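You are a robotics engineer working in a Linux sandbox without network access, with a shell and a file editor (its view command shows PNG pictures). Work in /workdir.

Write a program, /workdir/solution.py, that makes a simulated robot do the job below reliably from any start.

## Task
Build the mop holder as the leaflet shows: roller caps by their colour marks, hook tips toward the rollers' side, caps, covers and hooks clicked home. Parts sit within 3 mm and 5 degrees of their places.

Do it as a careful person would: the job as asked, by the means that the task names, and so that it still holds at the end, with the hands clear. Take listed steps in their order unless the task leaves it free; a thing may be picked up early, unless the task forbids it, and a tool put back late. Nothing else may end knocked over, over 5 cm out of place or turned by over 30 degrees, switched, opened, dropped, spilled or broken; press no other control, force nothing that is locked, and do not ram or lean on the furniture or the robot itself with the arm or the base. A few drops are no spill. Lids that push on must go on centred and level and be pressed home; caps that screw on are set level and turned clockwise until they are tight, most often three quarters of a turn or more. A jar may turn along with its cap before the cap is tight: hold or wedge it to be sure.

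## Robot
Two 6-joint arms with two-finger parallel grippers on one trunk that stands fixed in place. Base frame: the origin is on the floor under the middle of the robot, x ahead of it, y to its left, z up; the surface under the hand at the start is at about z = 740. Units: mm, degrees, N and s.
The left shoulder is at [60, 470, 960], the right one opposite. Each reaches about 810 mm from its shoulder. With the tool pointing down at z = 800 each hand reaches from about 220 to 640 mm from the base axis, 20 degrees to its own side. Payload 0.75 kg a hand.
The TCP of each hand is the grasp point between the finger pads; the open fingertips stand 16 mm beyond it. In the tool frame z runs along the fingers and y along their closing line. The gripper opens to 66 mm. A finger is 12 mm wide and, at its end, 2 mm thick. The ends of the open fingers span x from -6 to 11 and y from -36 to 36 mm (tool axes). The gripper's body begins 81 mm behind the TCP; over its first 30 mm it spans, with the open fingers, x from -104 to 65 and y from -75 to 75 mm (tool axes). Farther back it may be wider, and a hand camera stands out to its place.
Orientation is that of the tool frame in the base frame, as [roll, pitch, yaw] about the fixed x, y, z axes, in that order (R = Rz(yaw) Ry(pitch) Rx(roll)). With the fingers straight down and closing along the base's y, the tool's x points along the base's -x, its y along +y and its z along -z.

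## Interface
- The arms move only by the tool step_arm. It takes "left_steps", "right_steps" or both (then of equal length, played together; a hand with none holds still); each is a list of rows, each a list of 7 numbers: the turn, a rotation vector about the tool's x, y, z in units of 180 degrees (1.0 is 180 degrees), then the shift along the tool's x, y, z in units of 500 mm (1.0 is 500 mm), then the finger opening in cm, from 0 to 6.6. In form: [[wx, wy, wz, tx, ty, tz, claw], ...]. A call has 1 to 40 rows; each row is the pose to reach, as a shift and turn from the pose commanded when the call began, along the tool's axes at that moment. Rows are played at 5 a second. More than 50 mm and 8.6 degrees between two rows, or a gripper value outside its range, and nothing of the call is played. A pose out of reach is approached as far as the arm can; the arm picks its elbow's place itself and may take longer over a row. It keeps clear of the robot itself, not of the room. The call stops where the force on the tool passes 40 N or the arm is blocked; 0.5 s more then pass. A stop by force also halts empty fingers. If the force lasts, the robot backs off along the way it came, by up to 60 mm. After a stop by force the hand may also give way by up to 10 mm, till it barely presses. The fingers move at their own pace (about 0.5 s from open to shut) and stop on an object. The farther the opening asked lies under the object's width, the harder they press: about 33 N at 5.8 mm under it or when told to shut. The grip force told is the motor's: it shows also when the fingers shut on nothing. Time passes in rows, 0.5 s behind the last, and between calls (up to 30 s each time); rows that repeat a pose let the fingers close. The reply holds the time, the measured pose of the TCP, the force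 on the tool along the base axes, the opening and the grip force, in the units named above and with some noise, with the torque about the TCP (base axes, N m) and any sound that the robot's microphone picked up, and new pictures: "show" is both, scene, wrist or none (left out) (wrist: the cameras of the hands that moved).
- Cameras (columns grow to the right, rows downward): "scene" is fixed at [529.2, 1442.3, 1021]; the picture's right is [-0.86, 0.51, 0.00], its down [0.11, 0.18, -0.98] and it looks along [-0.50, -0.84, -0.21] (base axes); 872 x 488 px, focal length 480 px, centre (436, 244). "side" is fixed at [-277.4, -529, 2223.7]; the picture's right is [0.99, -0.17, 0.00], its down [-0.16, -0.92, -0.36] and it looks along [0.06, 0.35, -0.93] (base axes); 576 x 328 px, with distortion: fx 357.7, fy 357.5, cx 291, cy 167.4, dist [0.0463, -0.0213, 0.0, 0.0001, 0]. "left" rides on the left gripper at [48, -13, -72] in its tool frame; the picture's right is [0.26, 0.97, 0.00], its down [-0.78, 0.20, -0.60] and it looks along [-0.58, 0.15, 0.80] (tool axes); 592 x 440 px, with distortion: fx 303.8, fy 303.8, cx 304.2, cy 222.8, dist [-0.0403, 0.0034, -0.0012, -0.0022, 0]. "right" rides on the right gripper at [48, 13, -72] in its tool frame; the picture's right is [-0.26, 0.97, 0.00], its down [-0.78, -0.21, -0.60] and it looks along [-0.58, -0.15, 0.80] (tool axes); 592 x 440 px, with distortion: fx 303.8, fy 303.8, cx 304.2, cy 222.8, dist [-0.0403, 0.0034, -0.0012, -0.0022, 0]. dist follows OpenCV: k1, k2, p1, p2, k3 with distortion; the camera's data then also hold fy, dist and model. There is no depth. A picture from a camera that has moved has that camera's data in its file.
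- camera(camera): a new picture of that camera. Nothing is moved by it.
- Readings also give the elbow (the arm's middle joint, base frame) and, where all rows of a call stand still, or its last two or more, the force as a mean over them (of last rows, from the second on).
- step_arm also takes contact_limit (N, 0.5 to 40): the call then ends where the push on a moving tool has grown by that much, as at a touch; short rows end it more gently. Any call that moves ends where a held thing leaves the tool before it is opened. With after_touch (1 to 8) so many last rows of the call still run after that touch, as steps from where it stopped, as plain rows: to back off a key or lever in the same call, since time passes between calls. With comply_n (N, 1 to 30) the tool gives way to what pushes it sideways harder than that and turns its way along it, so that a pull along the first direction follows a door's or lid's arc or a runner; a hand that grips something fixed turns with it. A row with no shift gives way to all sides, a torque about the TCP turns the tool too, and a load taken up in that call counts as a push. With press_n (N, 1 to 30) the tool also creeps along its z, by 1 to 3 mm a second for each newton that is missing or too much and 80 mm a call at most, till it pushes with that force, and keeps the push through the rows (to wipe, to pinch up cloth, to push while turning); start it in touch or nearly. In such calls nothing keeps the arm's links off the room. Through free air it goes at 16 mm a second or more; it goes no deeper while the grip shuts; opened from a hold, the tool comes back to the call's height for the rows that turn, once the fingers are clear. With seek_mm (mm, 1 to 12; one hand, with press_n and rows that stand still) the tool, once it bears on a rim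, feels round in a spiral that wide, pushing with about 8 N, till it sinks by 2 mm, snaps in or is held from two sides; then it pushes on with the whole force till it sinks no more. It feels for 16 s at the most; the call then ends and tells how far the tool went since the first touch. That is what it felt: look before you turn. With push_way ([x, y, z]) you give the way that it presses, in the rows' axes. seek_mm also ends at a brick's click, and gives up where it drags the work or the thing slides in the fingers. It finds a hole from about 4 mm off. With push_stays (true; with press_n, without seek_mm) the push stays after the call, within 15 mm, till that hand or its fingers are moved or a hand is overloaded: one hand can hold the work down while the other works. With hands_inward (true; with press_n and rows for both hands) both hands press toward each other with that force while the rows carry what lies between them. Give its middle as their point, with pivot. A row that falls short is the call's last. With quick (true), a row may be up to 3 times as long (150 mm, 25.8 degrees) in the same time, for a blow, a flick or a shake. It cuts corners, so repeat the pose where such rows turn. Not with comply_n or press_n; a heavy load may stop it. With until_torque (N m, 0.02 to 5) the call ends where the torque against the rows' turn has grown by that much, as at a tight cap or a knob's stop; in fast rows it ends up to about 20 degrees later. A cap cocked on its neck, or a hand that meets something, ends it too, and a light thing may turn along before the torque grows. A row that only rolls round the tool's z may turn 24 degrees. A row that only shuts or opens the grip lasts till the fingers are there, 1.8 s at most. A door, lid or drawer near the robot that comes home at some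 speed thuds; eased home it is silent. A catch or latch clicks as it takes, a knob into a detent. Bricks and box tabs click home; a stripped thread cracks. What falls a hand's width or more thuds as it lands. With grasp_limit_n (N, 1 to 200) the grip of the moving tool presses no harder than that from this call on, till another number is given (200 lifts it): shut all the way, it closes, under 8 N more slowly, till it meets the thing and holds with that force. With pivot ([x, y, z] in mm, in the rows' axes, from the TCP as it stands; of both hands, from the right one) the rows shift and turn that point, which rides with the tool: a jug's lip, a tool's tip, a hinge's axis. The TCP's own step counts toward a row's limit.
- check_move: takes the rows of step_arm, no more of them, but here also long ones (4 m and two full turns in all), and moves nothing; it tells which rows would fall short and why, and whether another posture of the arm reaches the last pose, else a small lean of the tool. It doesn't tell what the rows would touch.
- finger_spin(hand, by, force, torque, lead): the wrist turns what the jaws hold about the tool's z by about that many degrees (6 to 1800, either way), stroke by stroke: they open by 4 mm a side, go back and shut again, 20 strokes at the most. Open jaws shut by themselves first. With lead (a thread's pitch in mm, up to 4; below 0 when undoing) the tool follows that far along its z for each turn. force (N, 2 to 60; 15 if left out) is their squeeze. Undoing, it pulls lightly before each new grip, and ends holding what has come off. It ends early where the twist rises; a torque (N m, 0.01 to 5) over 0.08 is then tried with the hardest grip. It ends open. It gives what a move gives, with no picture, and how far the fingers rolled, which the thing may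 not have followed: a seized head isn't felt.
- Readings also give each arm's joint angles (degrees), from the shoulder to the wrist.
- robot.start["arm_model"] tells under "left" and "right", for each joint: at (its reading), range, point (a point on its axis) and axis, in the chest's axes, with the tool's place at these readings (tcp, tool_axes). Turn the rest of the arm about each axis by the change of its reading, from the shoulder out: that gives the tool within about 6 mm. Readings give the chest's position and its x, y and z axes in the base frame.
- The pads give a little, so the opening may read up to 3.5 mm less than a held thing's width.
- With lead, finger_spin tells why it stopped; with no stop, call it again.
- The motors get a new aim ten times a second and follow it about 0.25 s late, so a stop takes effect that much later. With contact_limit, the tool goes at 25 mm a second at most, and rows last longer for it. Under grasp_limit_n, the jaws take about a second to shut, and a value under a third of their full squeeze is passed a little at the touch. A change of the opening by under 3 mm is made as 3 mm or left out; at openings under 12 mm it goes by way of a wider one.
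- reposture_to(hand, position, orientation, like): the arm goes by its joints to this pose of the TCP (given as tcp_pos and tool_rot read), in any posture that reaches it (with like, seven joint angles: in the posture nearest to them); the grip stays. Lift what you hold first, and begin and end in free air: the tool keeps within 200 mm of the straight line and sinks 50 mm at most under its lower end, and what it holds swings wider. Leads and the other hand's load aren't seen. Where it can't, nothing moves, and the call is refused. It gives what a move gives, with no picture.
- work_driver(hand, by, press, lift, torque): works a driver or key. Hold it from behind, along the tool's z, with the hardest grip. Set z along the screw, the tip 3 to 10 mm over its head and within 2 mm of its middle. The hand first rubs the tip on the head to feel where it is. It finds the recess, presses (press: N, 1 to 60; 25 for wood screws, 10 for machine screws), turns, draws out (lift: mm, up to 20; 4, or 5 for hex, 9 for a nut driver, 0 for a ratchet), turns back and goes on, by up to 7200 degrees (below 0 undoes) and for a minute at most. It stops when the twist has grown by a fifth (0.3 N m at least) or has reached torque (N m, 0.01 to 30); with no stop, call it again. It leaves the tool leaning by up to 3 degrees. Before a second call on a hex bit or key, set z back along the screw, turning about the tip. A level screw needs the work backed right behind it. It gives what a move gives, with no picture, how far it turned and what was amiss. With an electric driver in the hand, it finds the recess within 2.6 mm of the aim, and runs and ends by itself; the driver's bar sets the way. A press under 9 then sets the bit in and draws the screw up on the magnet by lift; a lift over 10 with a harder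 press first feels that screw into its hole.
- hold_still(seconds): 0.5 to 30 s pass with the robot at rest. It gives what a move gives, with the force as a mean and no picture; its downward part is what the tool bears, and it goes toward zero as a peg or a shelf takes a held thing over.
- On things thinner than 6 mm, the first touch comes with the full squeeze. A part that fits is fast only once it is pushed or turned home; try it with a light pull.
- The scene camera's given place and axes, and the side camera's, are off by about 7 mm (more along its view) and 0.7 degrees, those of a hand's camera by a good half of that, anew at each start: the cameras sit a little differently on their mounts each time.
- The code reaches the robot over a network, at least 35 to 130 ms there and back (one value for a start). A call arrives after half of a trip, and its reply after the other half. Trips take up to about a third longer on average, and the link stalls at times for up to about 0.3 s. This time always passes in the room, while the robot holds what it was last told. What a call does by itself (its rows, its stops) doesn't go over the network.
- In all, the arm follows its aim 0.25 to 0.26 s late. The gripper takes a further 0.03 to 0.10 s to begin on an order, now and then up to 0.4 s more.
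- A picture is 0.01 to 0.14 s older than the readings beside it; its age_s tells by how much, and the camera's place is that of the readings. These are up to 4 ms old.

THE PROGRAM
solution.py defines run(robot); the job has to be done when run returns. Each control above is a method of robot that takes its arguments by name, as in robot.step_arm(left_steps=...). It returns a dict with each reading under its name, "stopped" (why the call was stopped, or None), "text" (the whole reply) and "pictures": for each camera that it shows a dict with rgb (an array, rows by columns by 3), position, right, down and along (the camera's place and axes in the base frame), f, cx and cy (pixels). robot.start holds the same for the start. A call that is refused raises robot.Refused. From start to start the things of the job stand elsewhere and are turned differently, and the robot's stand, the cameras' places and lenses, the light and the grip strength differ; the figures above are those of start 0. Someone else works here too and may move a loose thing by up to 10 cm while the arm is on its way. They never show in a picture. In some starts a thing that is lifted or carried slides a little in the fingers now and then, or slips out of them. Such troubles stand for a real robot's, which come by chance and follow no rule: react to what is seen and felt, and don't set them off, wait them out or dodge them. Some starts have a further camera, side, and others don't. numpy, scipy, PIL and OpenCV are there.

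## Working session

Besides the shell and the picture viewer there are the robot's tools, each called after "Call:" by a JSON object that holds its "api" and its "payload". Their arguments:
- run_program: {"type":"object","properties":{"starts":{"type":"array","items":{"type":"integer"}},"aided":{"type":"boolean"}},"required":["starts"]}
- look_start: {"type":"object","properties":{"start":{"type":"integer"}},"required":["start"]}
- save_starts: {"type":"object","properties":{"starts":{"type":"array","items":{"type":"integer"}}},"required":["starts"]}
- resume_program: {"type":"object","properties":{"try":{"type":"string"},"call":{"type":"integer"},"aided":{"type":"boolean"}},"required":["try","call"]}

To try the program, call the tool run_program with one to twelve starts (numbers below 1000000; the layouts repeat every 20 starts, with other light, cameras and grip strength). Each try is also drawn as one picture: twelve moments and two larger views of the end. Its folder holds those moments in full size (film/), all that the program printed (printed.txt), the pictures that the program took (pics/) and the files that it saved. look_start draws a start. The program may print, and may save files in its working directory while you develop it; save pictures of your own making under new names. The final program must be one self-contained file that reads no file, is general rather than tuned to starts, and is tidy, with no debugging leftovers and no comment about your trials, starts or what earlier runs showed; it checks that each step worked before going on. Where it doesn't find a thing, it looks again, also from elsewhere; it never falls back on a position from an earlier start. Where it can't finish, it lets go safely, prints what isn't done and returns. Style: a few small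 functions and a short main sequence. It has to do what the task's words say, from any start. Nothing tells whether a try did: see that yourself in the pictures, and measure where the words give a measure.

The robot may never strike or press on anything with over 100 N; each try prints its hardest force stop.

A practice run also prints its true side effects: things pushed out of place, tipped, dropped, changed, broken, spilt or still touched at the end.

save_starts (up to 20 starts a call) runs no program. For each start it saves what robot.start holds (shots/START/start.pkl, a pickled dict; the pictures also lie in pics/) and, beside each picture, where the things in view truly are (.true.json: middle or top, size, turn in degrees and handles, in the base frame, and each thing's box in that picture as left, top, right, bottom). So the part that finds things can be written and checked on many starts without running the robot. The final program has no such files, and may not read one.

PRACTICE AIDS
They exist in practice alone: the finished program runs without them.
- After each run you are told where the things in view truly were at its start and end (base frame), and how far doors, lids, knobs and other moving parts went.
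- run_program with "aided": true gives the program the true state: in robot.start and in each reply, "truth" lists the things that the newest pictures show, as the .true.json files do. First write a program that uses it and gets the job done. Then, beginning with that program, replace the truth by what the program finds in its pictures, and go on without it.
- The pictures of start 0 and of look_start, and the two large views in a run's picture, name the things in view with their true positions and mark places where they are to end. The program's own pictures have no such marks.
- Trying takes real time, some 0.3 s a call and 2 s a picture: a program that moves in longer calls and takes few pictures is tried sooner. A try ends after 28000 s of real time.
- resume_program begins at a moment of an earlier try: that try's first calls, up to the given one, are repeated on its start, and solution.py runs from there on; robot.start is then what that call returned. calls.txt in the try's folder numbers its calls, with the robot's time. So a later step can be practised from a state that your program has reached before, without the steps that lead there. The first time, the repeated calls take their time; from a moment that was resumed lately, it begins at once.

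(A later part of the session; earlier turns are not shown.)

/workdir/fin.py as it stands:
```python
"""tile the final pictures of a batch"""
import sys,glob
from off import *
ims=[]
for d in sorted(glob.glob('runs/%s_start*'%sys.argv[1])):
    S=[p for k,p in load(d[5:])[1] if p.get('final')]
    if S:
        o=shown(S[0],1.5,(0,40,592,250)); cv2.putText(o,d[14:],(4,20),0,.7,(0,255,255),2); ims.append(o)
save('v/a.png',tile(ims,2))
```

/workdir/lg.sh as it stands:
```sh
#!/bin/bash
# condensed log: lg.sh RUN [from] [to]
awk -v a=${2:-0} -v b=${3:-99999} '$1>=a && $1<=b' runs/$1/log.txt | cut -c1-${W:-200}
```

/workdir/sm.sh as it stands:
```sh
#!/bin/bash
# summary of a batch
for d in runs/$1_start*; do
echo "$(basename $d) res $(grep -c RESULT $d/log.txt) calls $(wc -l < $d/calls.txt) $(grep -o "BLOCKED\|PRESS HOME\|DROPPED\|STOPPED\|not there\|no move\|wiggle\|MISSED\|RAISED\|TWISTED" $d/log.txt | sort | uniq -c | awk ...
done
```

Call:
{"api": "run_program", "payload": {"starts": [300,302,303,311,314,317,318,319,310,312,305,313]}}

```text
start 300: the program ran to its end; ended at 1246 s after 991 calls; force stops 0; side effects: none; picture: runs/032_start300/film.png
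truly, at the start (base frame, mm): mop holder plate middle [427.0, -80.0, 763.0], turned -94.0 degrees; rubber roller middle [290.0, 325.0, 756.0], turned 90.0 degrees; rubber roller middle [290.0, 275.0, 756.0], turned 90.0 degrees; rubber roller middle [290.0, 225.0, 756.0], turned 90.0 degrees; rubber roller middle [365.0, 343.0, 756.0], turned 143.0 degrees; rubber roller middle [335.0, 276.0, 756.0], turned 8.0 degrees; rubber roller middle [350.0, 225.0, 756.0], turned 90.0 degrees; spirit level middle [444.0, -529.0, 747.0], turned 176.0 degrees; red roller cap middle [490.0, 325.0, 752.0], turned 90.0 degrees; red roller cap middle [430.0, 325.0, 752.0], turned 90.0 degrees; blue roller cap middle [495.0, 176.0, 748.0], turned 105.0 degrees; blue roller cap middle [400.0, 213.0, 752.0], turned -95.0 degrees; green roller cap middle [524.0, 270.0, 752.0], turned -152.0 degrees; green roller cap middle [430.0, 275.0, 752.0], turned 90.0 degrees; cloth hook middle [310.0, -377.0, 755.0], turned -173.0 degrees; cloth hook middle [297.0, -437.0, 755.0], turned -122.0 degrees
truly, at the end (base frame, mm): mop holder plate middle [365.0, -64.0, 763.0], turned -86.0 degrees; rubber roller middle [387.0, -203.0, 764.0], turned 50.0 degrees; rubber roller middle [384.0, -153.0, 764.0], turned 95.0 degrees; rubber roller middle [367.0, 77.0, 764.0], turned 95.0 degrees; rubber roller middle [375.0, -38.0, 764.0], turned 13.0 degrees; rubber roller middle [379.0, -88.0, 764.0], turned -137.0 degrees; rubber roller middle [371.0, 27.0, 764.0], turned 80.0 degrees; spirit level middle [393.0, -120.0, 759.0], turned -86.0 degrees; red roller cap middle [370.0, 27.0, 784.0], turned 49.0 degrees; red roller cap middle [367.0, 77.0, 784.0], turned 65.0 degrees; blue roller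 cap middle [375.0, -38.0, 784.0], turned 140.0 degrees; blue roller cap middle [379.0, -88.0, 784.0], turned -120.0 degrees; green roller cap middle [387.0, -202.0, 784.0], turned 153.0 degrees; green roller cap middle [383.0, -153.0, 784.0], turned 49.0 degrees; cloth hook middle [351.0, -238.0, 774.0], turned -87.0 degrees; cloth hook middle [342.0, -123.0, 774.0], turned -87.0 degrees

start 302: the program ran to its end; ended at 1219 s after 957 calls; force stops 0; side effects: none; picture: runs/032_start302/film.png
truly, at the start (base frame, mm): mop holder plate middle [475.0, -92.0, 763.0], turned -78.0 degrees; rubber roller middle [316.0, 311.0, 756.0], turned -2.0 degrees; rubber roller middle [339.0, 267.0, 756.0], turned 96.0 degrees; rubber roller middle [323.0, 199.0, 756.0], turned 37.0 degrees; rubber roller middle [393.0, 323.0, 756.0], turned 96.0 degrees; rubber roller middle [398.0, 273.0, 756.0], turned 96.0 degrees; rubber roller middle [404.0, 224.0, 756.0], turned 96.0 degrees; spirit level middle [535.0, -502.0, 751.0], turned -94.0 degrees; red roller cap middle [550.0, 323.0, 752.0], turned -148.0 degrees; red roller cap middle [472.0, 332.0, 752.0], turned 96.0 degrees; blue roller cap middle [543.0, 239.0, 752.0], turned 96.0 degrees; blue roller cap middle [441.0, 243.0, 752.0], turned -2.0 degrees; green roller cap middle [580.0, 277.0, 752.0], turned 97.0 degrees; green roller cap middle [478.0, 282.0, 752.0], turned 96.0 degrees; cloth hook middle [340.0, -396.0, 755.0], turned 21.0 degrees; cloth hook middle [350.0, -453.0, 755.0], turned -149.0 degrees
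truly, at the end (base frame, mm): mop holder plate middle [388.0, -75.0, 763.0], turned -91.0 degrees; rubber roller middle [400.0, -164.0, 764.0], turned -63.0 degrees; rubber roller middle [400.0, -100.0, 764.0], turned -40.0 degrees; rubber roller middle [399.0, -214.0, 764.0], turned 35.0 degrees; rubber roller middle [401.0, -50.0, 764.0], turned -15.0 degrees; rubber roller middle [401.0, 15.0, 764.0], turned 81.0 degrees; rubber roller middle [402.0, 66.0, 764.0], turned 86.0 degrees; spirit level middle [412.0, -133.0, 759.0], turned -91.0 degrees; red roller cap middle [402.0, 65.0, 784.0], turned -180.0 degrees; red roller cap middle [401.0, 15.0, 784.0], turned 65.0 degrees; blue roller cap middle [401.0, -50.0, 784.0], turned 95.0 degrees; blue roller cap middle [400.0, -100.0, 784.0], turned -48.0 degrees; green roller cap middle [399.0, -215.0, 784.0], turned 35.0 degrees; green roller cap middle [400.0, -165.0, 784.0], turned 34.0 degrees; cloth hook middle [362.0, -17.0, 774.0], turned -91.0 degrees; cloth hook middle [360.0, -247.0, 774.0], turned -92.0 degrees

start 303: the program ran to its end; ended at 1205 s after 944 calls; force stops 0; side effects: none; picture: runs/032_start303/film.png
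truly, at the start (base frame, mm): mop holder plate middle [491.0, -85.0, 763.0], turned 65.0 degrees; rubber roller middle [333.0, 314.0, 756.0], turned 91.0 degrees; rubber roller middle [334.0, 264.0, 756.0], turned 91.0 degrees; rubber roller middle [312.0, 207.0, 756.0], turned 156.0 degrees; rubber roller middle [421.0, 320.0, 756.0], turned 64.0 degrees; rubber roller middle [394.0, 264.0, 756.0], turned 91.0 degrees; rubber roller middle [430.0, 213.0, 756.0], turned -13.0 degrees; spirit level middle [539.0, -507.0, 751.0], turned 179.0 degrees; red roller cap middle [575.0, 329.0, 752.0], turned 44.0 degrees; red roller cap middle [501.0, 327.0, 752.0], turned -108.0 degrees; blue roller cap middle [573.0, 217.0, 752.0], turned 85.0 degrees; blue roller cap middle [474.0, 215.0, 752.0], turned 91.0 degrees; green roller cap middle [562.0, 264.0, 752.0], turned -114.0 degrees; green roller cap middle [474.0, 265.0, 752.0], turned 91.0 degrees; cloth hook middle [372.0, -371.0, 755.0], turned 81.0 degrees; cloth hook middle [380.0, -472.0, 755.0], turned -18.0 degrees
truly, at the end (base frame, mm): mop holder plate middle [379.0, -76.0, 763.0], turned 91.0 degrees; rubber roller middle [365.0, 64.0, 764.0], turned 77.0 degrees; rubber roller middle [366.0, 14.0, 764.0], turned -148.0 degrees; rubber roller middle [367.0, -51.0, 764.0], turned 82.0 degrees; rubber roller middle [367.0, -101.0, 764.0], turned -70.0 degrees; rubber roller middle [370.0, -217.0, 764.0], turned 31.0 degrees; rubber roller middle [369.0, -166.0, 764.0], turned -56.0 degrees; red roller cap middle [369.0, -166.0, 784.0], turned 0.0 degrees; red roller cap middle [369.0, -216.0, 784.0], turned -138.0 degrees; blue roller cap middle [367.0, -102.0, 784.0], turned 11.0 degrees; blue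 roller cap middle [367.0, -52.0, 784.0], turned 16.0 degrees; green roller cap middle [365.0, 63.0, 784.0], turned -144.0 degrees; green roller cap middle [366.0, 13.0, 784.0], turned 61.0 degrees; cloth hook middle [409.0, -248.0, 774.0], turned 90.0 degrees; cloth hook middle [407.0, -133.0, 774.0], turned 90.0 degrees; cloth hook middle [403.0, 97.0, 774.0], turned 90.0 degrees

start 311: the program ran to its end; ended at 1175 s after 905 calls; force stops 0; side effects: none; picture: runs/032_start311/film.png
truly, at the start (base frame, mm): mop holder plate middle [435.0, -35.0, 763.0], turned -84.0 degrees; rubber roller middle [302.0, 397.0, 756.0], turned -26.0 degrees; rubber roller middle [313.0, 335.0, 756.0], turned 92.0 degrees; rubber roller middle [344.0, 273.0, 756.0], turned 117.0 degrees; rubber roller middle [404.0, 388.0, 756.0], turned -24.0 degrees; rubber roller middle [373.0, 337.0, 756.0], turned 92.0 degrees; rubber roller middle [405.0, 284.0, 756.0], turned -175.0 degrees; spirit level middle [384.0, -309.0, 751.0], turned -20.0 degrees; red roller cap middle [512.0, 391.0, 752.0], turned 92.0 degrees; red roller cap middle [452.0, 389.0, 752.0], turned 92.0 degrees; blue roller cap middle [497.0, 243.0, 748.0], turned -38.0 degrees; blue roller cap middle [455.0, 289.0, 752.0], turned 92.0 degrees; green roller cap middle [513.0, 341.0, 752.0], turned 92.0 degrees; green roller cap middle [453.0, 339.0, 752.0], turned 92.0 degrees; cloth hook middle [296.0, -335.0, 766.0], turned -84.0 degrees; cloth hook middle [296.0, -415.0, 766.0], turned -100.0 degrees
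truly, at the end (base frame, mm): mop holder plate middle [366.0, -9.0, 763.0], turned -93.0 degrees; rubber roller middle [373.0, -100.0, 764.0], turned 45.0 degrees; rubber roller middle [380.0, 15.0, 764.0], turned 161.0 degrees; rubber roller middle [386.0, 130.0, 764.0], turned -58.0 degrees; rubber roller middle [376.0, -35.0, 764.0], turned 149.0 degrees; rubber roller middle [383.0, 80.0, 764.0], turned 168.0 degrees; spirit level middle [387.0, -68.0, 759.0], turned 87.0 degrees; red roller cap middle [383.0, 80.0, 784.0], turned 58.0 degrees; red roller cap middle [386.0, 130.0, 784.0], turned 58.0 degrees; blue roller cap middle [377.0, -35.0, 784.0], turned 170.0 degrees; blue roller cap middle [380.0, 15.0, 784.0], turned 44.0 degrees; green roller cap middle [373.0, -100.0, 784.0], turned 119.0 degrees; green roller cap middle [370.0, -150.0, 784.0], turned 28.0 degrees; cloth hook middle [349.0, 164.0, 774.0], turned -94.0 degrees; cloth hook middle [343.0, 50.0, 774.0], turned -95.0 degrees; cloth hook middle [329.0, -180.0, 774.0], turned -94.0 degrees

start 314: the program ran to its end; ended at 1313 s after 958 calls; force stops 1, the hardest at 49 N; side effects: none; picture: runs/032_start314/film.png
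truly, at the start (base frame, mm): mop holder plate middle [505.0, -24.0, 763.0], turned 51.0 degrees; rubber roller middle [388.0, 390.0, 756.0], turned 90.0 degrees; rubber roller middle [387.0, 340.0, 756.0], turned 90.0 degrees; rubber roller middle [387.0, 290.0, 756.0], turned 90.0 degrees; rubber roller middle [448.0, 390.0, 756.0], turned 90.0 degrees; rubber roller middle [447.0, 340.0, 756.0], turned 90.0 degrees; rubber roller middle [427.0, 225.0, 752.0], turned -39.0 degrees; spirit level middle [595.0, -348.0, 751.0], turned 22.0 degrees; red roller cap middle [600.0, 404.0, 752.0], turned -60.0 degrees; red roller cap middle [530.0, 409.0, 752.0], turned 57.0 degrees; blue roller cap middle [605.0, 269.0, 752.0], turned 68.0 degrees; blue roller cap middle [513.0, 293.0, 752.0], turned -143.0 degrees; green roller cap middle [587.0, 338.0, 752.0], turned 90.0 degrees; green roller cap middle [527.0, 339.0, 752.0], turned 90.0 degrees; cloth hook middle [416.0, -357.0, 755.0], turned -55.0 degrees; cloth hook middle [398.0, -413.0, 755.0], turned 144.0 degrees
truly, at the end (base frame, mm): mop holder plate middle [427.0, -24.0, 763.0], turned 89.0 degrees; rubber roller middle [416.0, 116.0, 764.0], turned 60.0 degrees; rubber roller middle [416.0, 66.0, 764.0], turned 29.0 degrees; rubber roller middle [415.0, 1.0, 764.0], turned 133.0 degrees; rubber roller middle [414.0, -50.0, 764.0], turned -30.0 degrees; rubber roller middle [413.0, -115.0, 764.0], turned 30.0 degrees; rubber roller middle [413.0, -164.0, 764.0], turned -84.0 degrees; spirit level middle [403.0, 33.0, 759.0], turned 89.0 degrees; red roller cap middle [413.0, -114.0, 784.0], turned 147.0 degrees; blue roller cap middle [415.0, 1.0, 784.0], turned 97.0 degrees; blue roller cap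 middle [414.0, -49.0, 784.0], turned 127.0 degrees; green roller cap middle [416.0, 116.0, 784.0], turned 59.0 degrees; green roller cap middle [416.0, 66.0, 784.0], turned 59.0 degrees; cloth hook middle [453.0, -82.0, 774.0], turned 89.0 degrees; cloth hook middle [455.0, 148.0, 774.0], turned 89.0 degrees; cloth hook middle [454.0, 33.0, 774.0], turned 90.0 degrees

start 317: the program ran to its end; ended at 1300 s after 1038 calls; force stops 0; side effects: none; picture: runs/032_start317/film.png
truly, at the start (base frame, mm): mop holder plate middle [595.0, -73.0, 763.0], turned -90.0 degrees; rubber roller middle [392.0, 332.0, 756.0], turned 89.0 degrees; rubber roller middle [391.0, 282.0, 756.0], turned 89.0 degrees; rubber roller middle [391.0, 232.0, 756.0], turned 89.0 degrees; rubber roller middle [452.0, 331.0, 756.0], turned 89.0 degrees; rubber roller middle [451.0, 281.0, 756.0], turned 89.0 degrees; rubber roller middle [451.0, 231.0, 756.0], turned 89.0 degrees; spirit level middle [605.0, -425.0, 751.0], turned -78.0 degrees; red roller cap middle [633.0, 304.0, 752.0], turned 180.0 degrees; red roller cap middle [499.0, 321.0, 752.0], turned -70.0 degrees; blue roller cap middle [629.0, 251.0, 752.0], turned 0.0 degrees; blue roller cap middle [508.0, 177.0, 748.0], turned -124.0 degrees; green roller cap middle [591.0, 280.0, 752.0], turned 89.0 degrees; green roller cap middle [531.0, 280.0, 752.0], turned 89.0 degrees; cloth hook middle [396.0, -385.0, 766.0], turned -84.0 degrees; cloth hook middle [396.0, -465.0, 766.0], turned -100.0 degrees
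truly, at the end (base frame, mm): mop holder plate middle [426.0, -68.0, 763.0], turned -90.0 degrees; rubber roller middle [437.0, -208.0, 764.0], turned 16.0 degrees; rubber roller middle [437.0, -158.0, 764.0], turned 31.0 degrees; rubber roller middle [437.0, -93.0, 764.0], turned 74.0 degrees; rubber roller middle [437.0, -43.0, 764.0], turned -45.0 degrees; rubber roller middle [438.0, 22.0, 764.0], turned 119.0 degrees; rubber roller middle [438.0, 72.0, 764.0], turned 74.0 degrees; spirit level middle [450.0, -125.0, 759.0], turned 90.0 degrees; red roller cap middle [438.0, 22.0, 784.0], turned 150.0 degrees; red roller cap middle [438.0, 72.0, 784.0], turned -100.0 degrees; blue roller cap middle [438.0, -43.0, 784.0], turned -60.0 degrees; blue roller cap middle [437.0, -93.0, 784.0], turned -108.0 degrees; green roller cap middle [437.0, -208.0, 784.0], turned 15.0 degrees; green roller cap middle [437.0, -158.0, 784.0], turned 32.0 degrees; cloth hook middle [399.0, 104.0, 774.0], turned -90.0 degrees; cloth hook middle [399.0, -11.0, 774.0], turned -92.0 degrees

start 318: the program ran to its end; ended at 1234 s after 956 calls; force stops 0; side effects: none; picture: runs/032_start318/film.png
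truly, at the start (base frame, mm): mop holder plate middle [542.0, -34.0, 763.0], turned -94.0 degrees; rubber roller middle [333.0, 389.0, 756.0], turned 89.0 degrees; rubber roller middle [332.0, 339.0, 756.0], turned 89.0 degrees; rubber roller middle [336.0, 297.0, 756.0], turned 172.0 degrees; rubber roller middle [393.0, 388.0, 756.0], turned 89.0 degrees; rubber roller middle [392.0, 338.0, 756.0], turned 89.0 degrees; rubber roller middle [391.0, 288.0, 756.0], turned 89.0 degrees; spirit level middle [526.0, -414.0, 751.0], turned 81.0 degrees; red roller cap middle [571.0, 405.0, 752.0], turned -88.0 degrees; red roller cap middle [437.0, 404.0, 752.0], turned -23.0 degrees; blue roller cap middle [534.0, 265.0, 752.0], turned -154.0 degrees; blue roller cap middle [481.0, 236.0, 748.0], turned 28.0 degrees; green roller cap middle [576.0, 337.0, 752.0], turned -48.0 degrees; green roller cap middle [444.0, 328.0, 752.0], turned -14.0 degrees; cloth hook middle [353.0, -356.0, 755.0], turned -8.0 degrees; cloth hook middle [386.0, -403.0, 755.0], turned 39.0 degrees
truly, at the end (base frame, mm): mop holder plate middle [376.0, -15.0, 763.0], turned -89.0 degrees; rubber roller middle [390.0, -155.0, 764.0], turned -59.0 degrees; rubber roller middle [387.0, 75.0, 764.0], turned 60.0 degrees; rubber roller middle [388.0, 10.0, 764.0], turned -159.0 degrees; rubber roller middle [390.0, -105.0, 764.0], turned 16.0 degrees; rubber roller middle [388.0, -40.0, 764.0], turned 120.0 degrees; rubber roller middle [386.0, 125.0, 764.0], turned 75.0 degrees; spirit level middle [401.0, -73.0, 759.0], turned 91.0 degrees; red roller cap middle [387.0, 75.0, 784.0], turned -145.0 degrees; red roller cap middle [386.0, 125.0, 784.0], turned 23.0 degrees; blue roller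 cap middle [389.0, -40.0, 784.0], turned -120.0 degrees; blue roller cap middle [388.0, 10.0, 784.0], turned 59.0 degrees; green roller cap middle [390.0, -155.0, 784.0], turned -139.0 degrees; green roller cap middle [390.0, -105.0, 784.0], turned 47.0 degrees; cloth hook middle [350.0, -73.0, 774.0], turned -89.0 degrees; cloth hook middle [349.0, 42.0, 774.0], turned -89.0 degrees

start 319: the program ran to its end; ended at 1279 s after 1006 calls; force stops 0; side effects: none; picture: runs/032_start319/film.png
truly, at the start (base frame, mm): mop holder plate middle [507.0, -28.0, 763.0], turned -87.0 degrees; rubber roller middle [290.0, 375.0, 756.0], turned 90.0 degrees; rubber roller middle [290.0, 325.0, 756.0], turned 90.0 degrees; rubber roller middle [290.0, 275.0, 756.0], turned 90.0 degrees; rubber roller middle [350.0, 375.0, 756.0], turned 90.0 degrees; rubber roller middle [350.0, 325.0, 756.0], turned 90.0 degrees; rubber roller middle [327.0, 224.0, 752.0], turned -85.0 degrees; spirit level middle [345.0, -444.0, 751.0], turned 159.0 degrees; red roller cap middle [514.0, 365.0, 752.0], turned -136.0 degrees; red roller cap middle [440.0, 396.0, 752.0], turned -25.0 degrees; blue roller cap middle [521.0, 259.0, 752.0], turned 93.0 degrees; blue roller cap middle [430.0, 275.0, 752.0], turned 90.0 degrees; green roller cap middle [531.0, 312.0, 752.0], turned -157.0 degrees; green roller cap middle [403.0, 331.0, 752.0], turned 21.0 degrees; cloth hook middle [286.0, -303.0, 755.0], turned 19.0 degrees; cloth hook middle [296.0, -415.0, 766.0], turned -100.0 degrees
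truly, at the end (base frame, mm): mop holder plate middle [368.0, -23.0, 763.0], turned -90.0 degrees; rubber roller middle [380.0, -114.0, 764.0], turned 31.0 degrees; rubber roller middle [380.0, -163.0, 764.0], turned 30.0 degrees; rubber roller middle [379.0, 67.0, 764.0], turned 75.0 degrees; rubber roller middle [380.0, -49.0, 764.0], turned 165.0 degrees; rubber roller middle [379.0, 117.0, 764.0], turned 75.0 degrees; rubber roller middle [380.0, 1.0, 764.0], turned -39.0 degrees; spirit level middle [392.0, -81.0, 759.0], turned -90.0 degrees; red roller cap middle [379.0, 117.0, 784.0], turned -166.0 degrees; red roller cap middle [379.0, 67.0, 784.0], turned -87.0 degrees; blue roller cap middle [380.0, 2.0, 784.0], turned 110.0 degrees; blue roller cap middle [380.0, -48.0, 784.0], turned 47.0 degrees; green roller cap middle [380.0, -163.0, 784.0], turned 115.0 degrees; green roller cap middle [380.0, -113.0, 784.0], turned -37.0 degrees; cloth hook middle [341.0, -81.0, 774.0], turned -91.0 degrees; cloth hook middle [340.0, 149.0, 774.0], turned -90.0 degrees

start 310: the program ran to its end; ended at 1257 s after 990 calls; force stops 0; side effects: none; picture: runs/032_start310/film.png
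truly, at the start (base frame, mm): mop holder plate middle [550.0, -15.0, 763.0], turned 78.0 degrees; rubber roller middle [409.0, 386.0, 756.0], turned 91.0 degrees; rubber roller middle [409.0, 336.0, 756.0], turned 91.0 degrees; rubber roller middle [410.0, 286.0, 756.0], turned 91.0 degrees; rubber roller middle [469.0, 387.0, 756.0], turned 91.0 degrees; rubber roller middle [469.0, 337.0, 756.0], turned 91.0 degrees; rubber roller middle [470.0, 287.0, 756.0], turned 91.0 degrees; spirit level middle [382.0, -369.0, 751.0], turned 142.0 degrees; red roller cap middle [593.0, 392.0, 752.0], turned -112.0 degrees; red roller cap middle [528.0, 408.0, 752.0], turned 72.0 degrees; blue roller cap middle [632.0, 277.0, 752.0], turned -40.0 degrees; blue roller cap middle [573.0, 288.0, 752.0], turned -14.0 degrees; green roller cap middle [609.0, 339.0, 752.0], turned 91.0 degrees; green roller cap middle [531.0, 329.0, 752.0], turned 137.0 degrees; cloth hook middle [446.0, -320.0, 755.0], turned -56.0 degrees; cloth hook middle [373.0, -427.0, 755.0], turned 107.0 degrees
truly, at the end (base frame, mm): mop holder plate middle [439.0, -17.0, 763.0], turned 91.0 degrees; rubber roller middle [425.0, 123.0, 764.0], turned 62.0 degrees; rubber roller middle [426.0, 8.0, 764.0], turned 149.0 degrees; rubber roller middle [427.0, -42.0, 764.0], turned 153.0 degrees; rubber roller middle [426.0, 73.0, 764.0], turned 33.0 degrees; rubber roller middle [428.0, -157.0, 764.0], turned 31.0 degrees; rubber roller middle [428.0, -107.0, 764.0], turned 47.0 degrees; spirit level middle [414.0, 40.0, 759.0], turned 91.0 degrees; red roller cap middle [428.0, -157.0, 784.0], turned -171.0 degrees; red roller cap middle [427.0, -107.0, 784.0], turned -91.0 degrees; blue roller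 cap middle [427.0, -42.0, 784.0], turned -53.0 degrees; blue roller cap middle [426.0, 8.0, 784.0], turned -42.0 degrees; green roller cap middle [425.0, 123.0, 784.0], turned 63.0 degrees; green roller cap middle [426.0, 73.0, 784.0], turned 108.0 degrees; cloth hook middle [466.0, -74.0, 774.0], turned 90.0 degrees; cloth hook middle [464.0, 156.0, 774.0], turned 90.0 degrees

start 312: the program ran to its end; ended at 1170 s after 924 calls; force stops 0; side effects: none; picture: runs/032_start312/film.png
truly, at the start (base frame, mm): mop holder plate middle [474.0, 8.0, 763.0], turned -99.0 degrees; rubber roller middle [270.0, 449.0, 756.0], turned -175.0 degrees; rubber roller middle [287.0, 388.0, 756.0], turned 91.0 degrees; rubber roller middle [310.0, 324.0, 756.0], turned -36.0 degrees; rubber roller middle [347.0, 438.0, 756.0], turned 91.0 degrees; rubber roller middle [347.0, 388.0, 756.0], turned 91.0 degrees; rubber roller middle [381.0, 334.0, 756.0], turned 155.0 degrees; red roller cap middle [487.0, 440.0, 752.0], turned 91.0 degrees; red roller cap middle [444.0, 413.0, 752.0], turned -41.0 degrees; blue roller cap middle [529.0, 336.0, 752.0], turned 163.0 degrees; blue roller cap middle [448.0, 333.0, 752.0], turned 151.0 degrees; green roller cap middle [526.0, 383.0, 752.0], turned 23.0 degrees; green roller cap middle [396.0, 387.0, 752.0], turned 117.0 degrees; cloth hook middle [308.0, -261.0, 755.0], turned -5.0 degrees; cloth hook middle [301.0, -349.0, 755.0], turned -172.0 degrees; cloth hook middle [365.0, -284.0, 766.0], turned -5.0 degrees
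truly, at the end (base frame, mm): mop holder plate middle [364.0, 44.0, 763.0], turned -88.0 degrees; rubber roller middle [372.0, 185.0, 764.0], turned 62.0 degrees; rubber roller middle [375.0, 70.0, 764.0], turned 143.0 degrees; red roller cap middle [372.0, 185.0, 784.0], turned 57.0 degrees; red roller cap middle [374.0, 135.0, 784.0], turned -84.0 degrees; blue roller cap middle [376.0, 70.0, 784.0], turned 135.0 degrees; green roller cap middle [379.0, -45.0, 784.0], turned -80.0 degrees; cloth hook middle [339.0, -14.0, 774.0], turned -88.0 degrees; cloth hook middle [343.0, -129.0, 774.0], turned -90.0 degrees; cloth hook middle [333.0, 216.0, 774.0], turned -88.0 degrees; cloth hook middle [336.0, 101.0, 774.0], turned -88.0 degrees; screw cover middle [371.0, 250.0, 759.0], turned 163.0 degrees; roller tray middle [396.0, 389.0, 746.0], turned -89.0 degrees; hook tray middle [400.0, -327.0, 746.0], turned -90.0 degrees; orange t-shirt middle [674.0, -354.0, 775.0], its own corners (two of the hem, then the upper outer ends) [[572.0, -375.0, 742.0], [665.0, -391.0, 742.0], [748.0, -423.0, 743.0], [637.0, -259.0, 741.0]], the middle of its top edge [777.0, -322.0, 749.0], 23% lying open; yellow tea towel middle [704.0, 400.0, 768.0], its own corners [[688.0, 371.0, 741.0], [646.0, 317.0, 748.0], [730.0, 339.0, 741.0], [723.0, 569.0, 741.0]], 21% lying open

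start 305: the program ran to its end; ended at 1293 s after 1039 calls; force stops 0; side effects: none; picture: runs/032_start305/film.png
truly, at the start (base frame, mm): mop holder plate middle [500.0, -80.0, 763.0], turned -89.0 degrees; rubber roller middle [340.0, 325.0, 756.0], turned 90.0 degrees; rubber roller middle [340.0, 275.0, 756.0], turned 90.0 degrees; rubber roller middle [296.0, 103.0, 752.0], turned 53.0 degrees; rubber roller middle [400.0, 325.0, 756.0], turned 90.0 degrees; rubber roller middle [400.0, 275.0, 756.0], turned 90.0 degrees; rubber roller middle [400.0, 225.0, 756.0], turned 90.0 degrees; spirit level middle [541.0, -456.0, 751.0], turned -28.0 degrees; red roller cap middle [530.0, 336.0, 752.0], turned 68.0 degrees; red roller cap middle [480.0, 325.0, 752.0], turned 90.0 degrees; blue roller cap middle [540.0, 225.0, 752.0], turned 90.0 degrees; blue roller cap middle [492.0, 173.0, 748.0], turned -108.0 degrees; green roller cap middle [586.0, 246.0, 752.0], turned -21.0 degrees; green roller cap middle [448.0, 288.0, 752.0], turned 11.0 degrees; cloth hook middle [341.0, -379.0, 755.0], turned 1.0 degrees; cloth hook middle [371.0, -491.0, 755.0], turned -28.0 degrees
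truly, at the end (base frame, mm): mop holder plate middle [384.0, -83.0, 763.0], turned -87.0 degrees; rubber roller middle [400.0, -172.0, 764.0], turned 45.0 degrees; rubber roller middle [403.0, -222.0, 764.0], turned 108.0 degrees; rubber roller middle [392.0, 8.0, 764.0], turned 50.0 degrees; rubber roller middle [397.0, -107.0, 764.0], turned 75.0 degrees; rubber roller middle [390.0, 58.0, 764.0], turned 72.0 degrees; rubber roller middle [395.0, -58.0, 764.0], turned 124.0 degrees; spirit level middle [411.0, -139.0, 759.0], turned 92.0 degrees; red roller cap middle [392.0, 8.0, 784.0], turned 86.0 degrees; red roller cap middle [390.0, 58.0, 784.0], turned 48.0 degrees; blue roller cap middle [395.0, -57.0, 784.0], turned 93.0 degrees; blue roller cap middle [397.0, -107.0, 784.0], turned -90.0 degrees; green roller cap middle [400.0, -172.0, 784.0], turned -108.0 degrees; green roller cap middle [403.0, -222.0, 784.0], turned -43.0 degrees; cloth hook middle [360.0, -141.0, 774.0], turned -89.0 degrees; cloth hook middle [349.0, 89.0, 774.0], turned -87.0 degrees

start 313: the program ran to its end; ended at 1219 s after 961 calls; force stops 0; side effects: none; picture: runs/032_start313/film.png
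truly, at the start (base frame, mm): mop holder plate middle [516.0, -27.0, 763.0], turned -88.0 degrees; rubber roller middle [340.0, 375.0, 756.0], turned 90.0 degrees; rubber roller middle [340.0, 325.0, 756.0], turned 90.0 degrees; rubber roller middle [344.0, 258.0, 756.0], turned -96.0 degrees; rubber roller middle [400.0, 375.0, 756.0], turned 90.0 degrees; rubber roller middle [434.0, 321.0, 756.0], turned -55.0 degrees; rubber roller middle [400.0, 275.0, 756.0], turned 90.0 degrees; spirit level middle [518.0, -348.0, 751.0], turned -153.0 degrees; red roller cap middle [584.0, 380.0, 752.0], turned -5.0 degrees; red roller cap middle [456.0, 388.0, 752.0], turned -90.0 degrees; blue roller cap middle [509.0, 228.0, 748.0], turned 151.0 degrees; blue roller cap middle [480.0, 275.0, 752.0], turned 90.0 degrees; green roller cap middle [540.0, 340.0, 752.0], turned -21.0 degrees; green roller cap middle [480.0, 325.0, 752.0], turned 90.0 degrees; cloth hook middle [345.0, -340.0, 755.0], turned 169.0 degrees; cloth hook middle [389.0, -389.0, 755.0], turned -77.0 degrees
truly, at the end (base frame, mm): mop holder plate middle [386.0, -18.0, 763.0], turned -89.0 degrees; rubber roller middle [401.0, -158.0, 764.0], turned 46.0 degrees; rubber roller middle [395.0, 123.0, 764.0], turned 76.0 degrees; rubber roller middle [399.0, -42.0, 764.0], turned -36.0 degrees; rubber roller middle [400.0, -107.0, 764.0], turned 31.0 degrees; rubber roller middle [398.0, 8.0, 764.0], turned -39.0 degrees; rubber roller middle [396.0, 72.0, 764.0], turned 60.0 degrees; spirit level middle [412.0, -74.0, 759.0], turned -89.0 degrees; red roller cap middle [395.0, 123.0, 784.0], turned -48.0 degrees; red roller cap middle [396.0, 73.0, 784.0], turned -58.0 degrees; blue roller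 cap middle [399.0, -42.0, 784.0], turned 3.0 degrees; blue roller cap middle [398.0, 8.0, 784.0], turned 61.0 degrees; green roller cap middle [400.0, -107.0, 784.0], turned -80.0 degrees; green roller cap middle [401.0, -157.0, 784.0], turned 31.0 degrees; cloth hook middle [361.0, -76.0, 774.0], turned -89.0 degrees; cloth hook middle [358.0, 39.0, 774.0], turned -88.0 degrees
```

```bash
cd /workdir; ./sm.sh 032; for d in runs/032_start*; do echo -n "$(basename $d | cut -c10-) snaps $(grep -c 'heard.*snap' $d/log.txt) $(grep heard $d/log.txt | grep -v snap | awk '{print $1,$3}' | tr '\n' ' ') SLID $(grep -c SLID $d/log.txt); "; done; echo; grep -B12 -A14 STOPPED runs/032_start314/log.txt | cut -c1-190; python3 fin.py 032
```

```text
032_start300 res 19 calls 991  wiggle=5  
032_start302 res 19 calls 957  wiggle=2  
032_start303 res 19 calls 944  wiggle=5  
032_start305 res 19 calls 1039  not there=6  wiggle=4  
032_start310 res 19 calls 990  PRESS HOME=1  RAISED=1  no move=16  wiggle=4  
032_start311 res 19 calls 905  no move=9  wiggle=5  
032_start312 res 19 calls 924  wiggle=8  
032_start313 res 19 calls 961  STOPPED=1  not there=1  wiggle=3  
032_start314 res 19 calls 958  PRESS HOME=1  STOPPED=1  not there=1  wiggle=4  
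032_start317 res 19 calls 1038  no move=24  not there=2  wiggle=3  
032_start318 res 19 calls 956  PRESS HOME=2  not there=1  wiggle=5  
032_start319 res 19 calls 1006  RAISED=1  not there=1  
300 snaps 12  SLID 2; 302 snaps 12  SLID 1; 303 snaps 12  SLID 2; 305 snaps 12  SLID 0; 310 snaps 12  SLID 0; 311 snaps 12  SLID 1; 312 snaps 12  SLID 5; 313 snaps 12  SLID 0; 314 snaps 12  SLID 0; 317 snaps 12  SLID 2; 318 snaps 12  SLID 0; 319 snaps 12  SLID 1; 
 662    pick [-0.1  0.5  0.2] 
 663    excess 1.4
 666    in hand 85 0.85 0.80 0.55 0.60 0.44 0.48 0.72 [ 0.5  0.3 -0.9  0.1 -0.3  0. ] 
 668       lower [ 1.7  1.2 22.4] 3.8 [-1.6, 0.1, 21.6]
 669       lower [ 2.   0.8 22. ] 8.4 [-2.2, -0.3, 26.1]
 670       lower [ 3.   0.5 20.2] 11.6 [-0.6, -0.1, 29.0]
 671       lower [ 2.   0.9 16.8] 1.0 [3.7, 1.7, 31.1]
 672       lower [ 2.1  0.7 16.1] 5.3 [2.2, 0.6, 33.0]
 673       lower [ 1.8  0.2 15.1] 9.3 [1.1, 0.7, 37.0]
 674       lower [ 0.6  1.  10.8] 1.0 [1.9, 0.7, 38.1]
 675       lower [-4.4 -2.5 -5. ] 0.0 [3.8, 4.2, 36.4]
 676       lower [-4.4 -2.5 -5. ] 1.3 [-3.4, -1.3, 35.3]
 677 STOPPED right stopped in row 1 (right hand): the force on the tool passed its limit at 49 N (the readings are from after the stop); the commanded pose is now the measured one [ 422.2 -3
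 678       lower [-4.5 -2.2 -4.6] 3.0 [2.3, 1.0, 7.9]
 679       lower [-4.4 -2.2 -4.7] 4.2 [0.6, -1.4, 14.3]
 679    down -4.7
 683    sees ho_(411,-420)92/97 ho_(434,-341)82/96 ho_(397,-355)88/91 co(520,-360)95/69?
 683 hook [-57.5 -28. ] right cost 40.7 from [ 392.8 -349.1  755. ] to [ 460.  -389.   747.1]  lean 42.0 -30.0 yaw 122.7 30.0
 686    sees ho_(434,-341)99/76? ho_(397,-356)92/58 ho_(411,-420)99/45?
 689    pick [0.3 0.7 0.9] 
 690    excess 1.4
 693    in hand 97 0.98 0.77 0.38 0.60 0.40 0.46 0.68 [-0.2 -0.2 -1.3 -0.  -0.5 -0.1] 
 695       lower [ 1.7  0.7 10. ] 0.3 [-1.1, -1.1, 1.8]
 696       lower [-0.7 -0.   5.4] 0.7 [0.8, 1.0, 1.4]
 697       lower [-1.6 -0.7  1. ] 0.2 [-1.4, -0.5, 2.8]
 698       lower [-1.5 -0.8  0.8] 1.3 [3.0, 2.1, 13.2]
 699       lower [-1.4 -0.7  0.7] 2.5 [-0.1, 0.6, 14.4]
```

View /workdir/v/a.png

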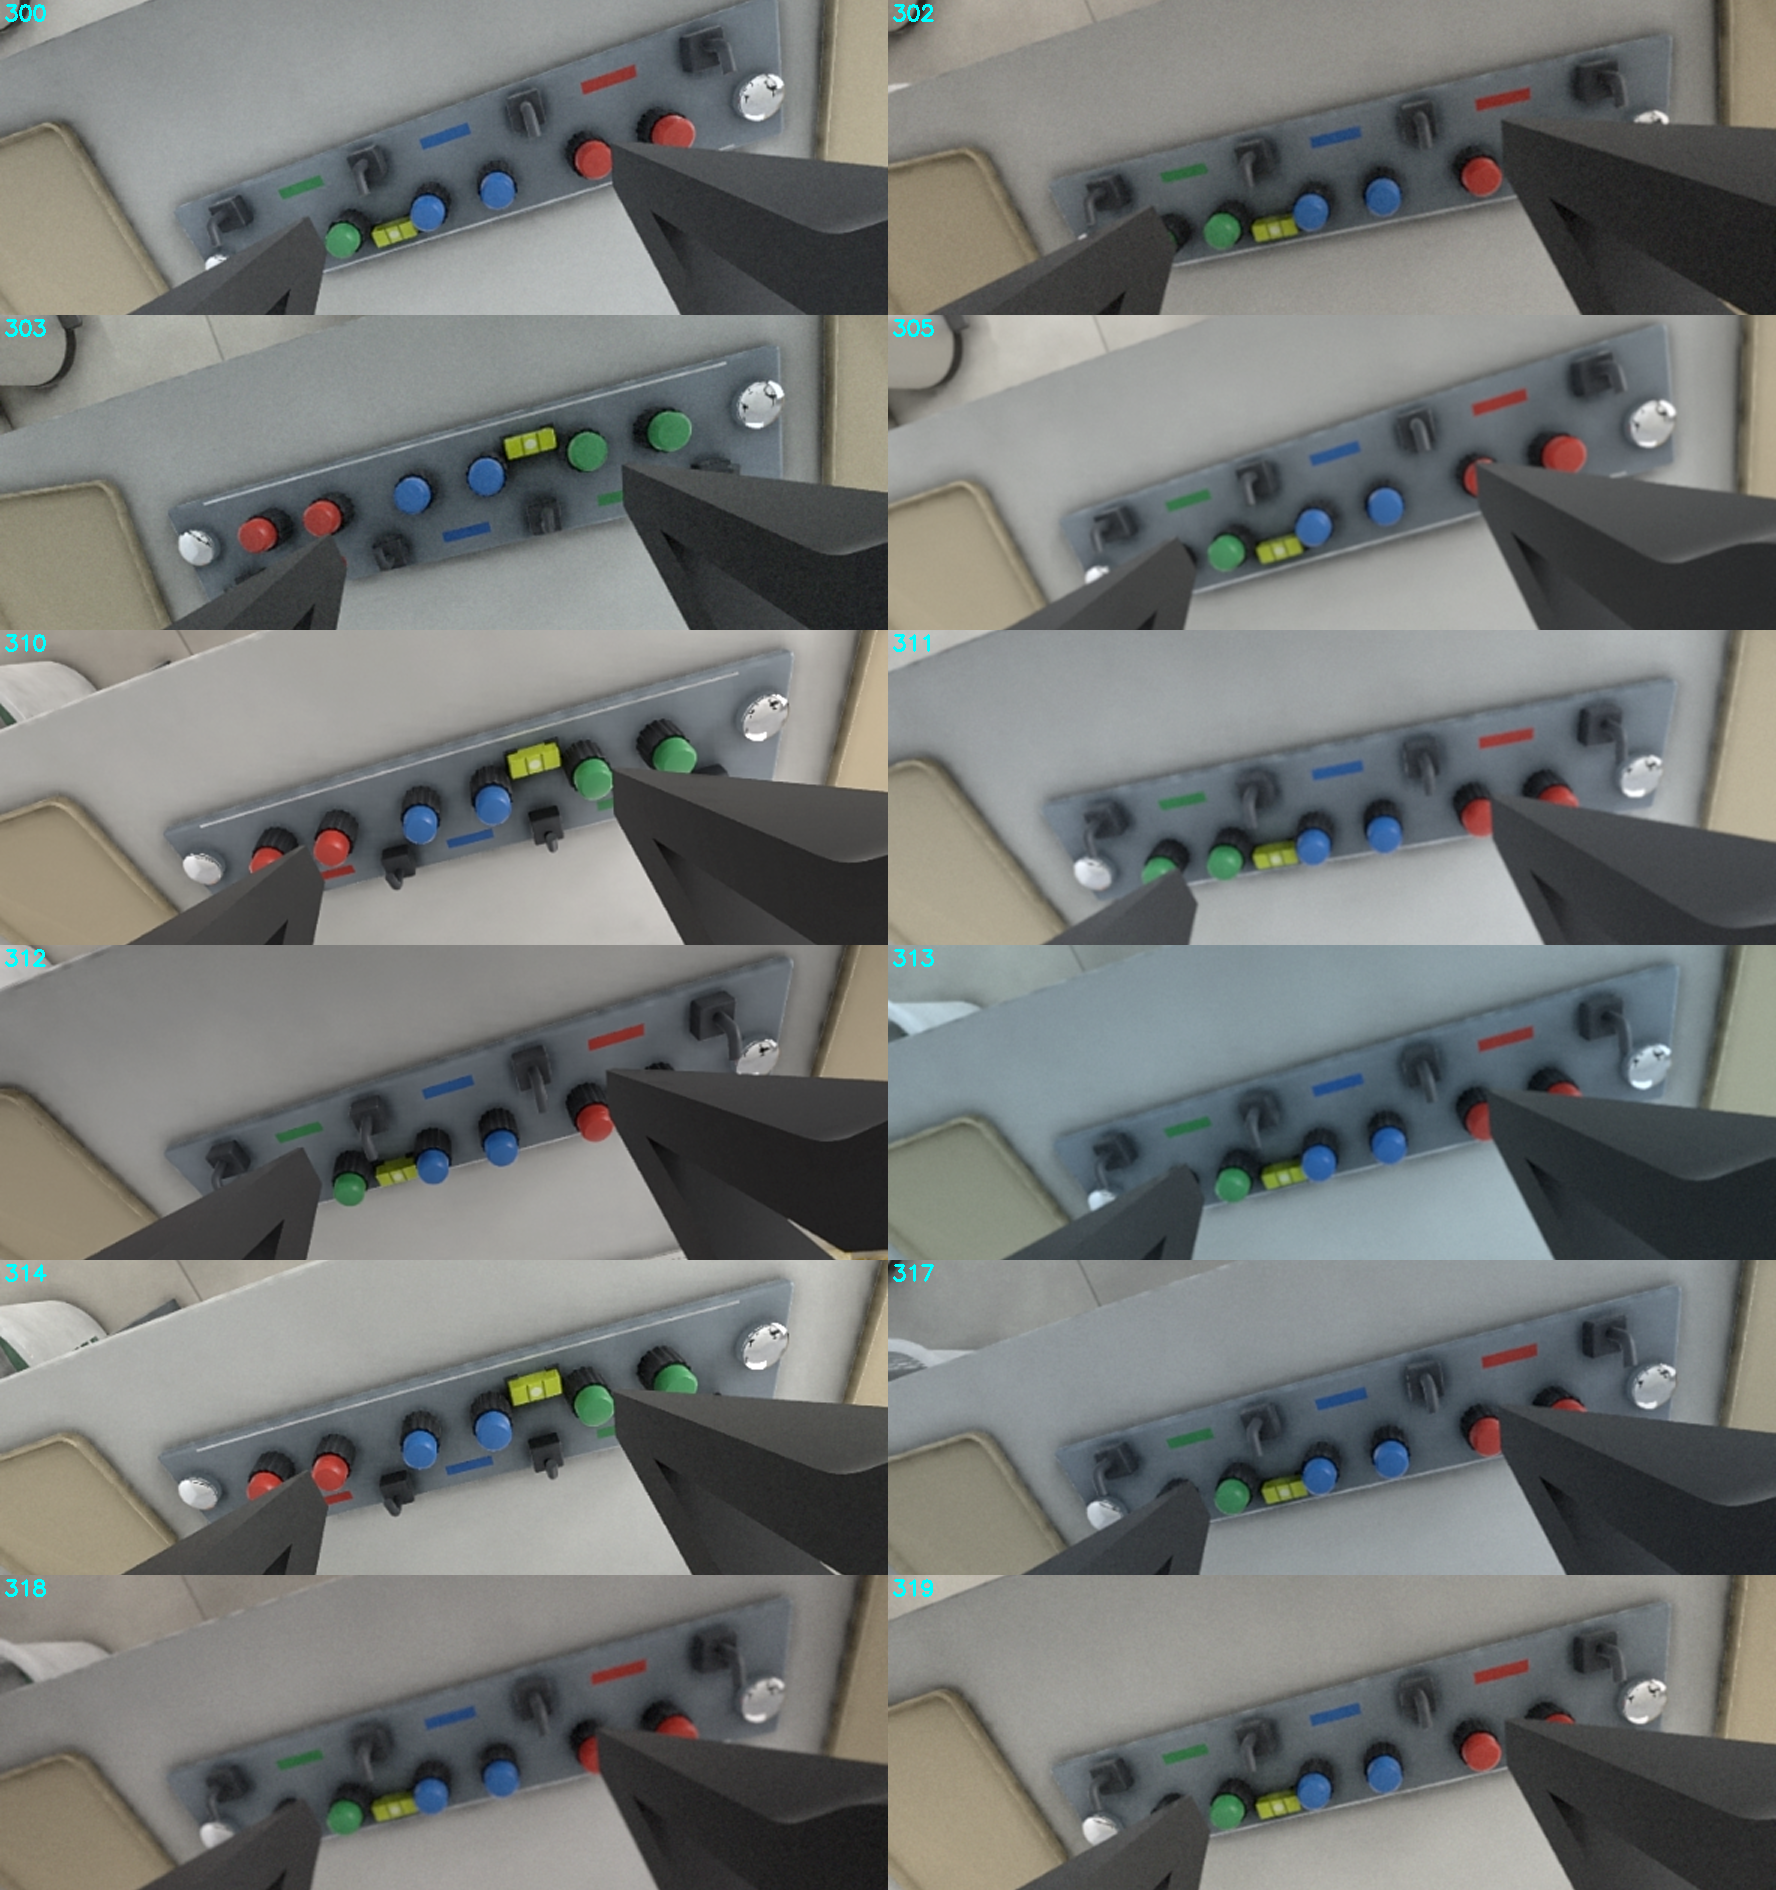

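```bash
cd /workdir && W=200 ./lg.sh 032_start314 60 668 | grep "ho_\|hook" | tail -12; python3 off.py 032_start314 655-686; cat runs/03[12]*/log.txt | grep lower | python3 -c "
import sys,re,numpy as np
f=np.array([float(re.findall(r'-?[\d.]+',l)[-1]) for l in sys.stdin]); print(len(f),np.percentile(f,[50,90,99,99.9]),(f>22).sum(),(f>25).sum(),(f>28).sum())"; for d in runs/03[12]*; do awk -v d=$(basename $d) '/lower/{v=$NF; sub(/\]/,"",v); if (v+0>24) print d,$0}' $d/log.txt; done | cut -c1-100 | head -40
```

```text
  70    sees ho_(410,-419)92/95 ho_(409,-343)92/94 ho_(454,-353)94/93? le(596,-342)99/96 co(520,-359)90/90
  76    sees ho_(410,-419)97/96 ho(460,-413)94/90 ho_(454,-352)91/65 le(596,-341)99/96 co(519,-359)90/92 co(557,-405)88/82
 626 hook [-172.5  -28. ] right cost 7.2 from [ 461.  -414.   744.1] to [ 449.8 -193.9  752. ] FINAL lean 10.0 10.0 yaw -94.0 89.9
 629    sees ho(460,-412)99/97 ho_(410,-418)99/55? co(557,-405)95/91
 655    RESULT hook ok
 655 hook [-57.5 -28. ] right cost 41.3 from [ 449.1 -347.   753.9] to [ 430.  -342.   747.1]  lean 42.0 -30.0 yaw 137.1 30.0
 657    sees ho_(411,-342)91/91 ho_(412,-418)92/61? ho_(455,-352)95/74 co(521,-358)93/98
8188 [ 2.1     7.     12.213  21.3008] 8 8 7
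032_start314  669       lower [ 2.   0.8 22. ] 8.4 [-2.2, -0.3, 26.1]
032_start314  670       lower [ 3.   0.5 20.2] 11.6 [-0.6, -0.1, 29.0]
032_start314  671       lower [ 2.   0.9 16.8] 1.0 [3.7, 1.7, 31.1]
032_start314  672       lower [ 2.1  0.7 16.1] 5.3 [2.2, 0.6, 33.0]
032_start314  673       lower [ 1.8  0.2 15.1] 9.3 [1.1, 0.7, 37.0]
032_start314  674       lower [ 0.6  1.  10.8] 1.0 [1.9, 0.7, 38.1]
032_start314  675       lower [-4.4 -2.5 -5. ] 0.0 [3.8, 4.2, 36.4]
032_start314  676       lower [-4.4 -2.5 -5. ] 1.3 [-3.4, -1.3, 35.3]
```

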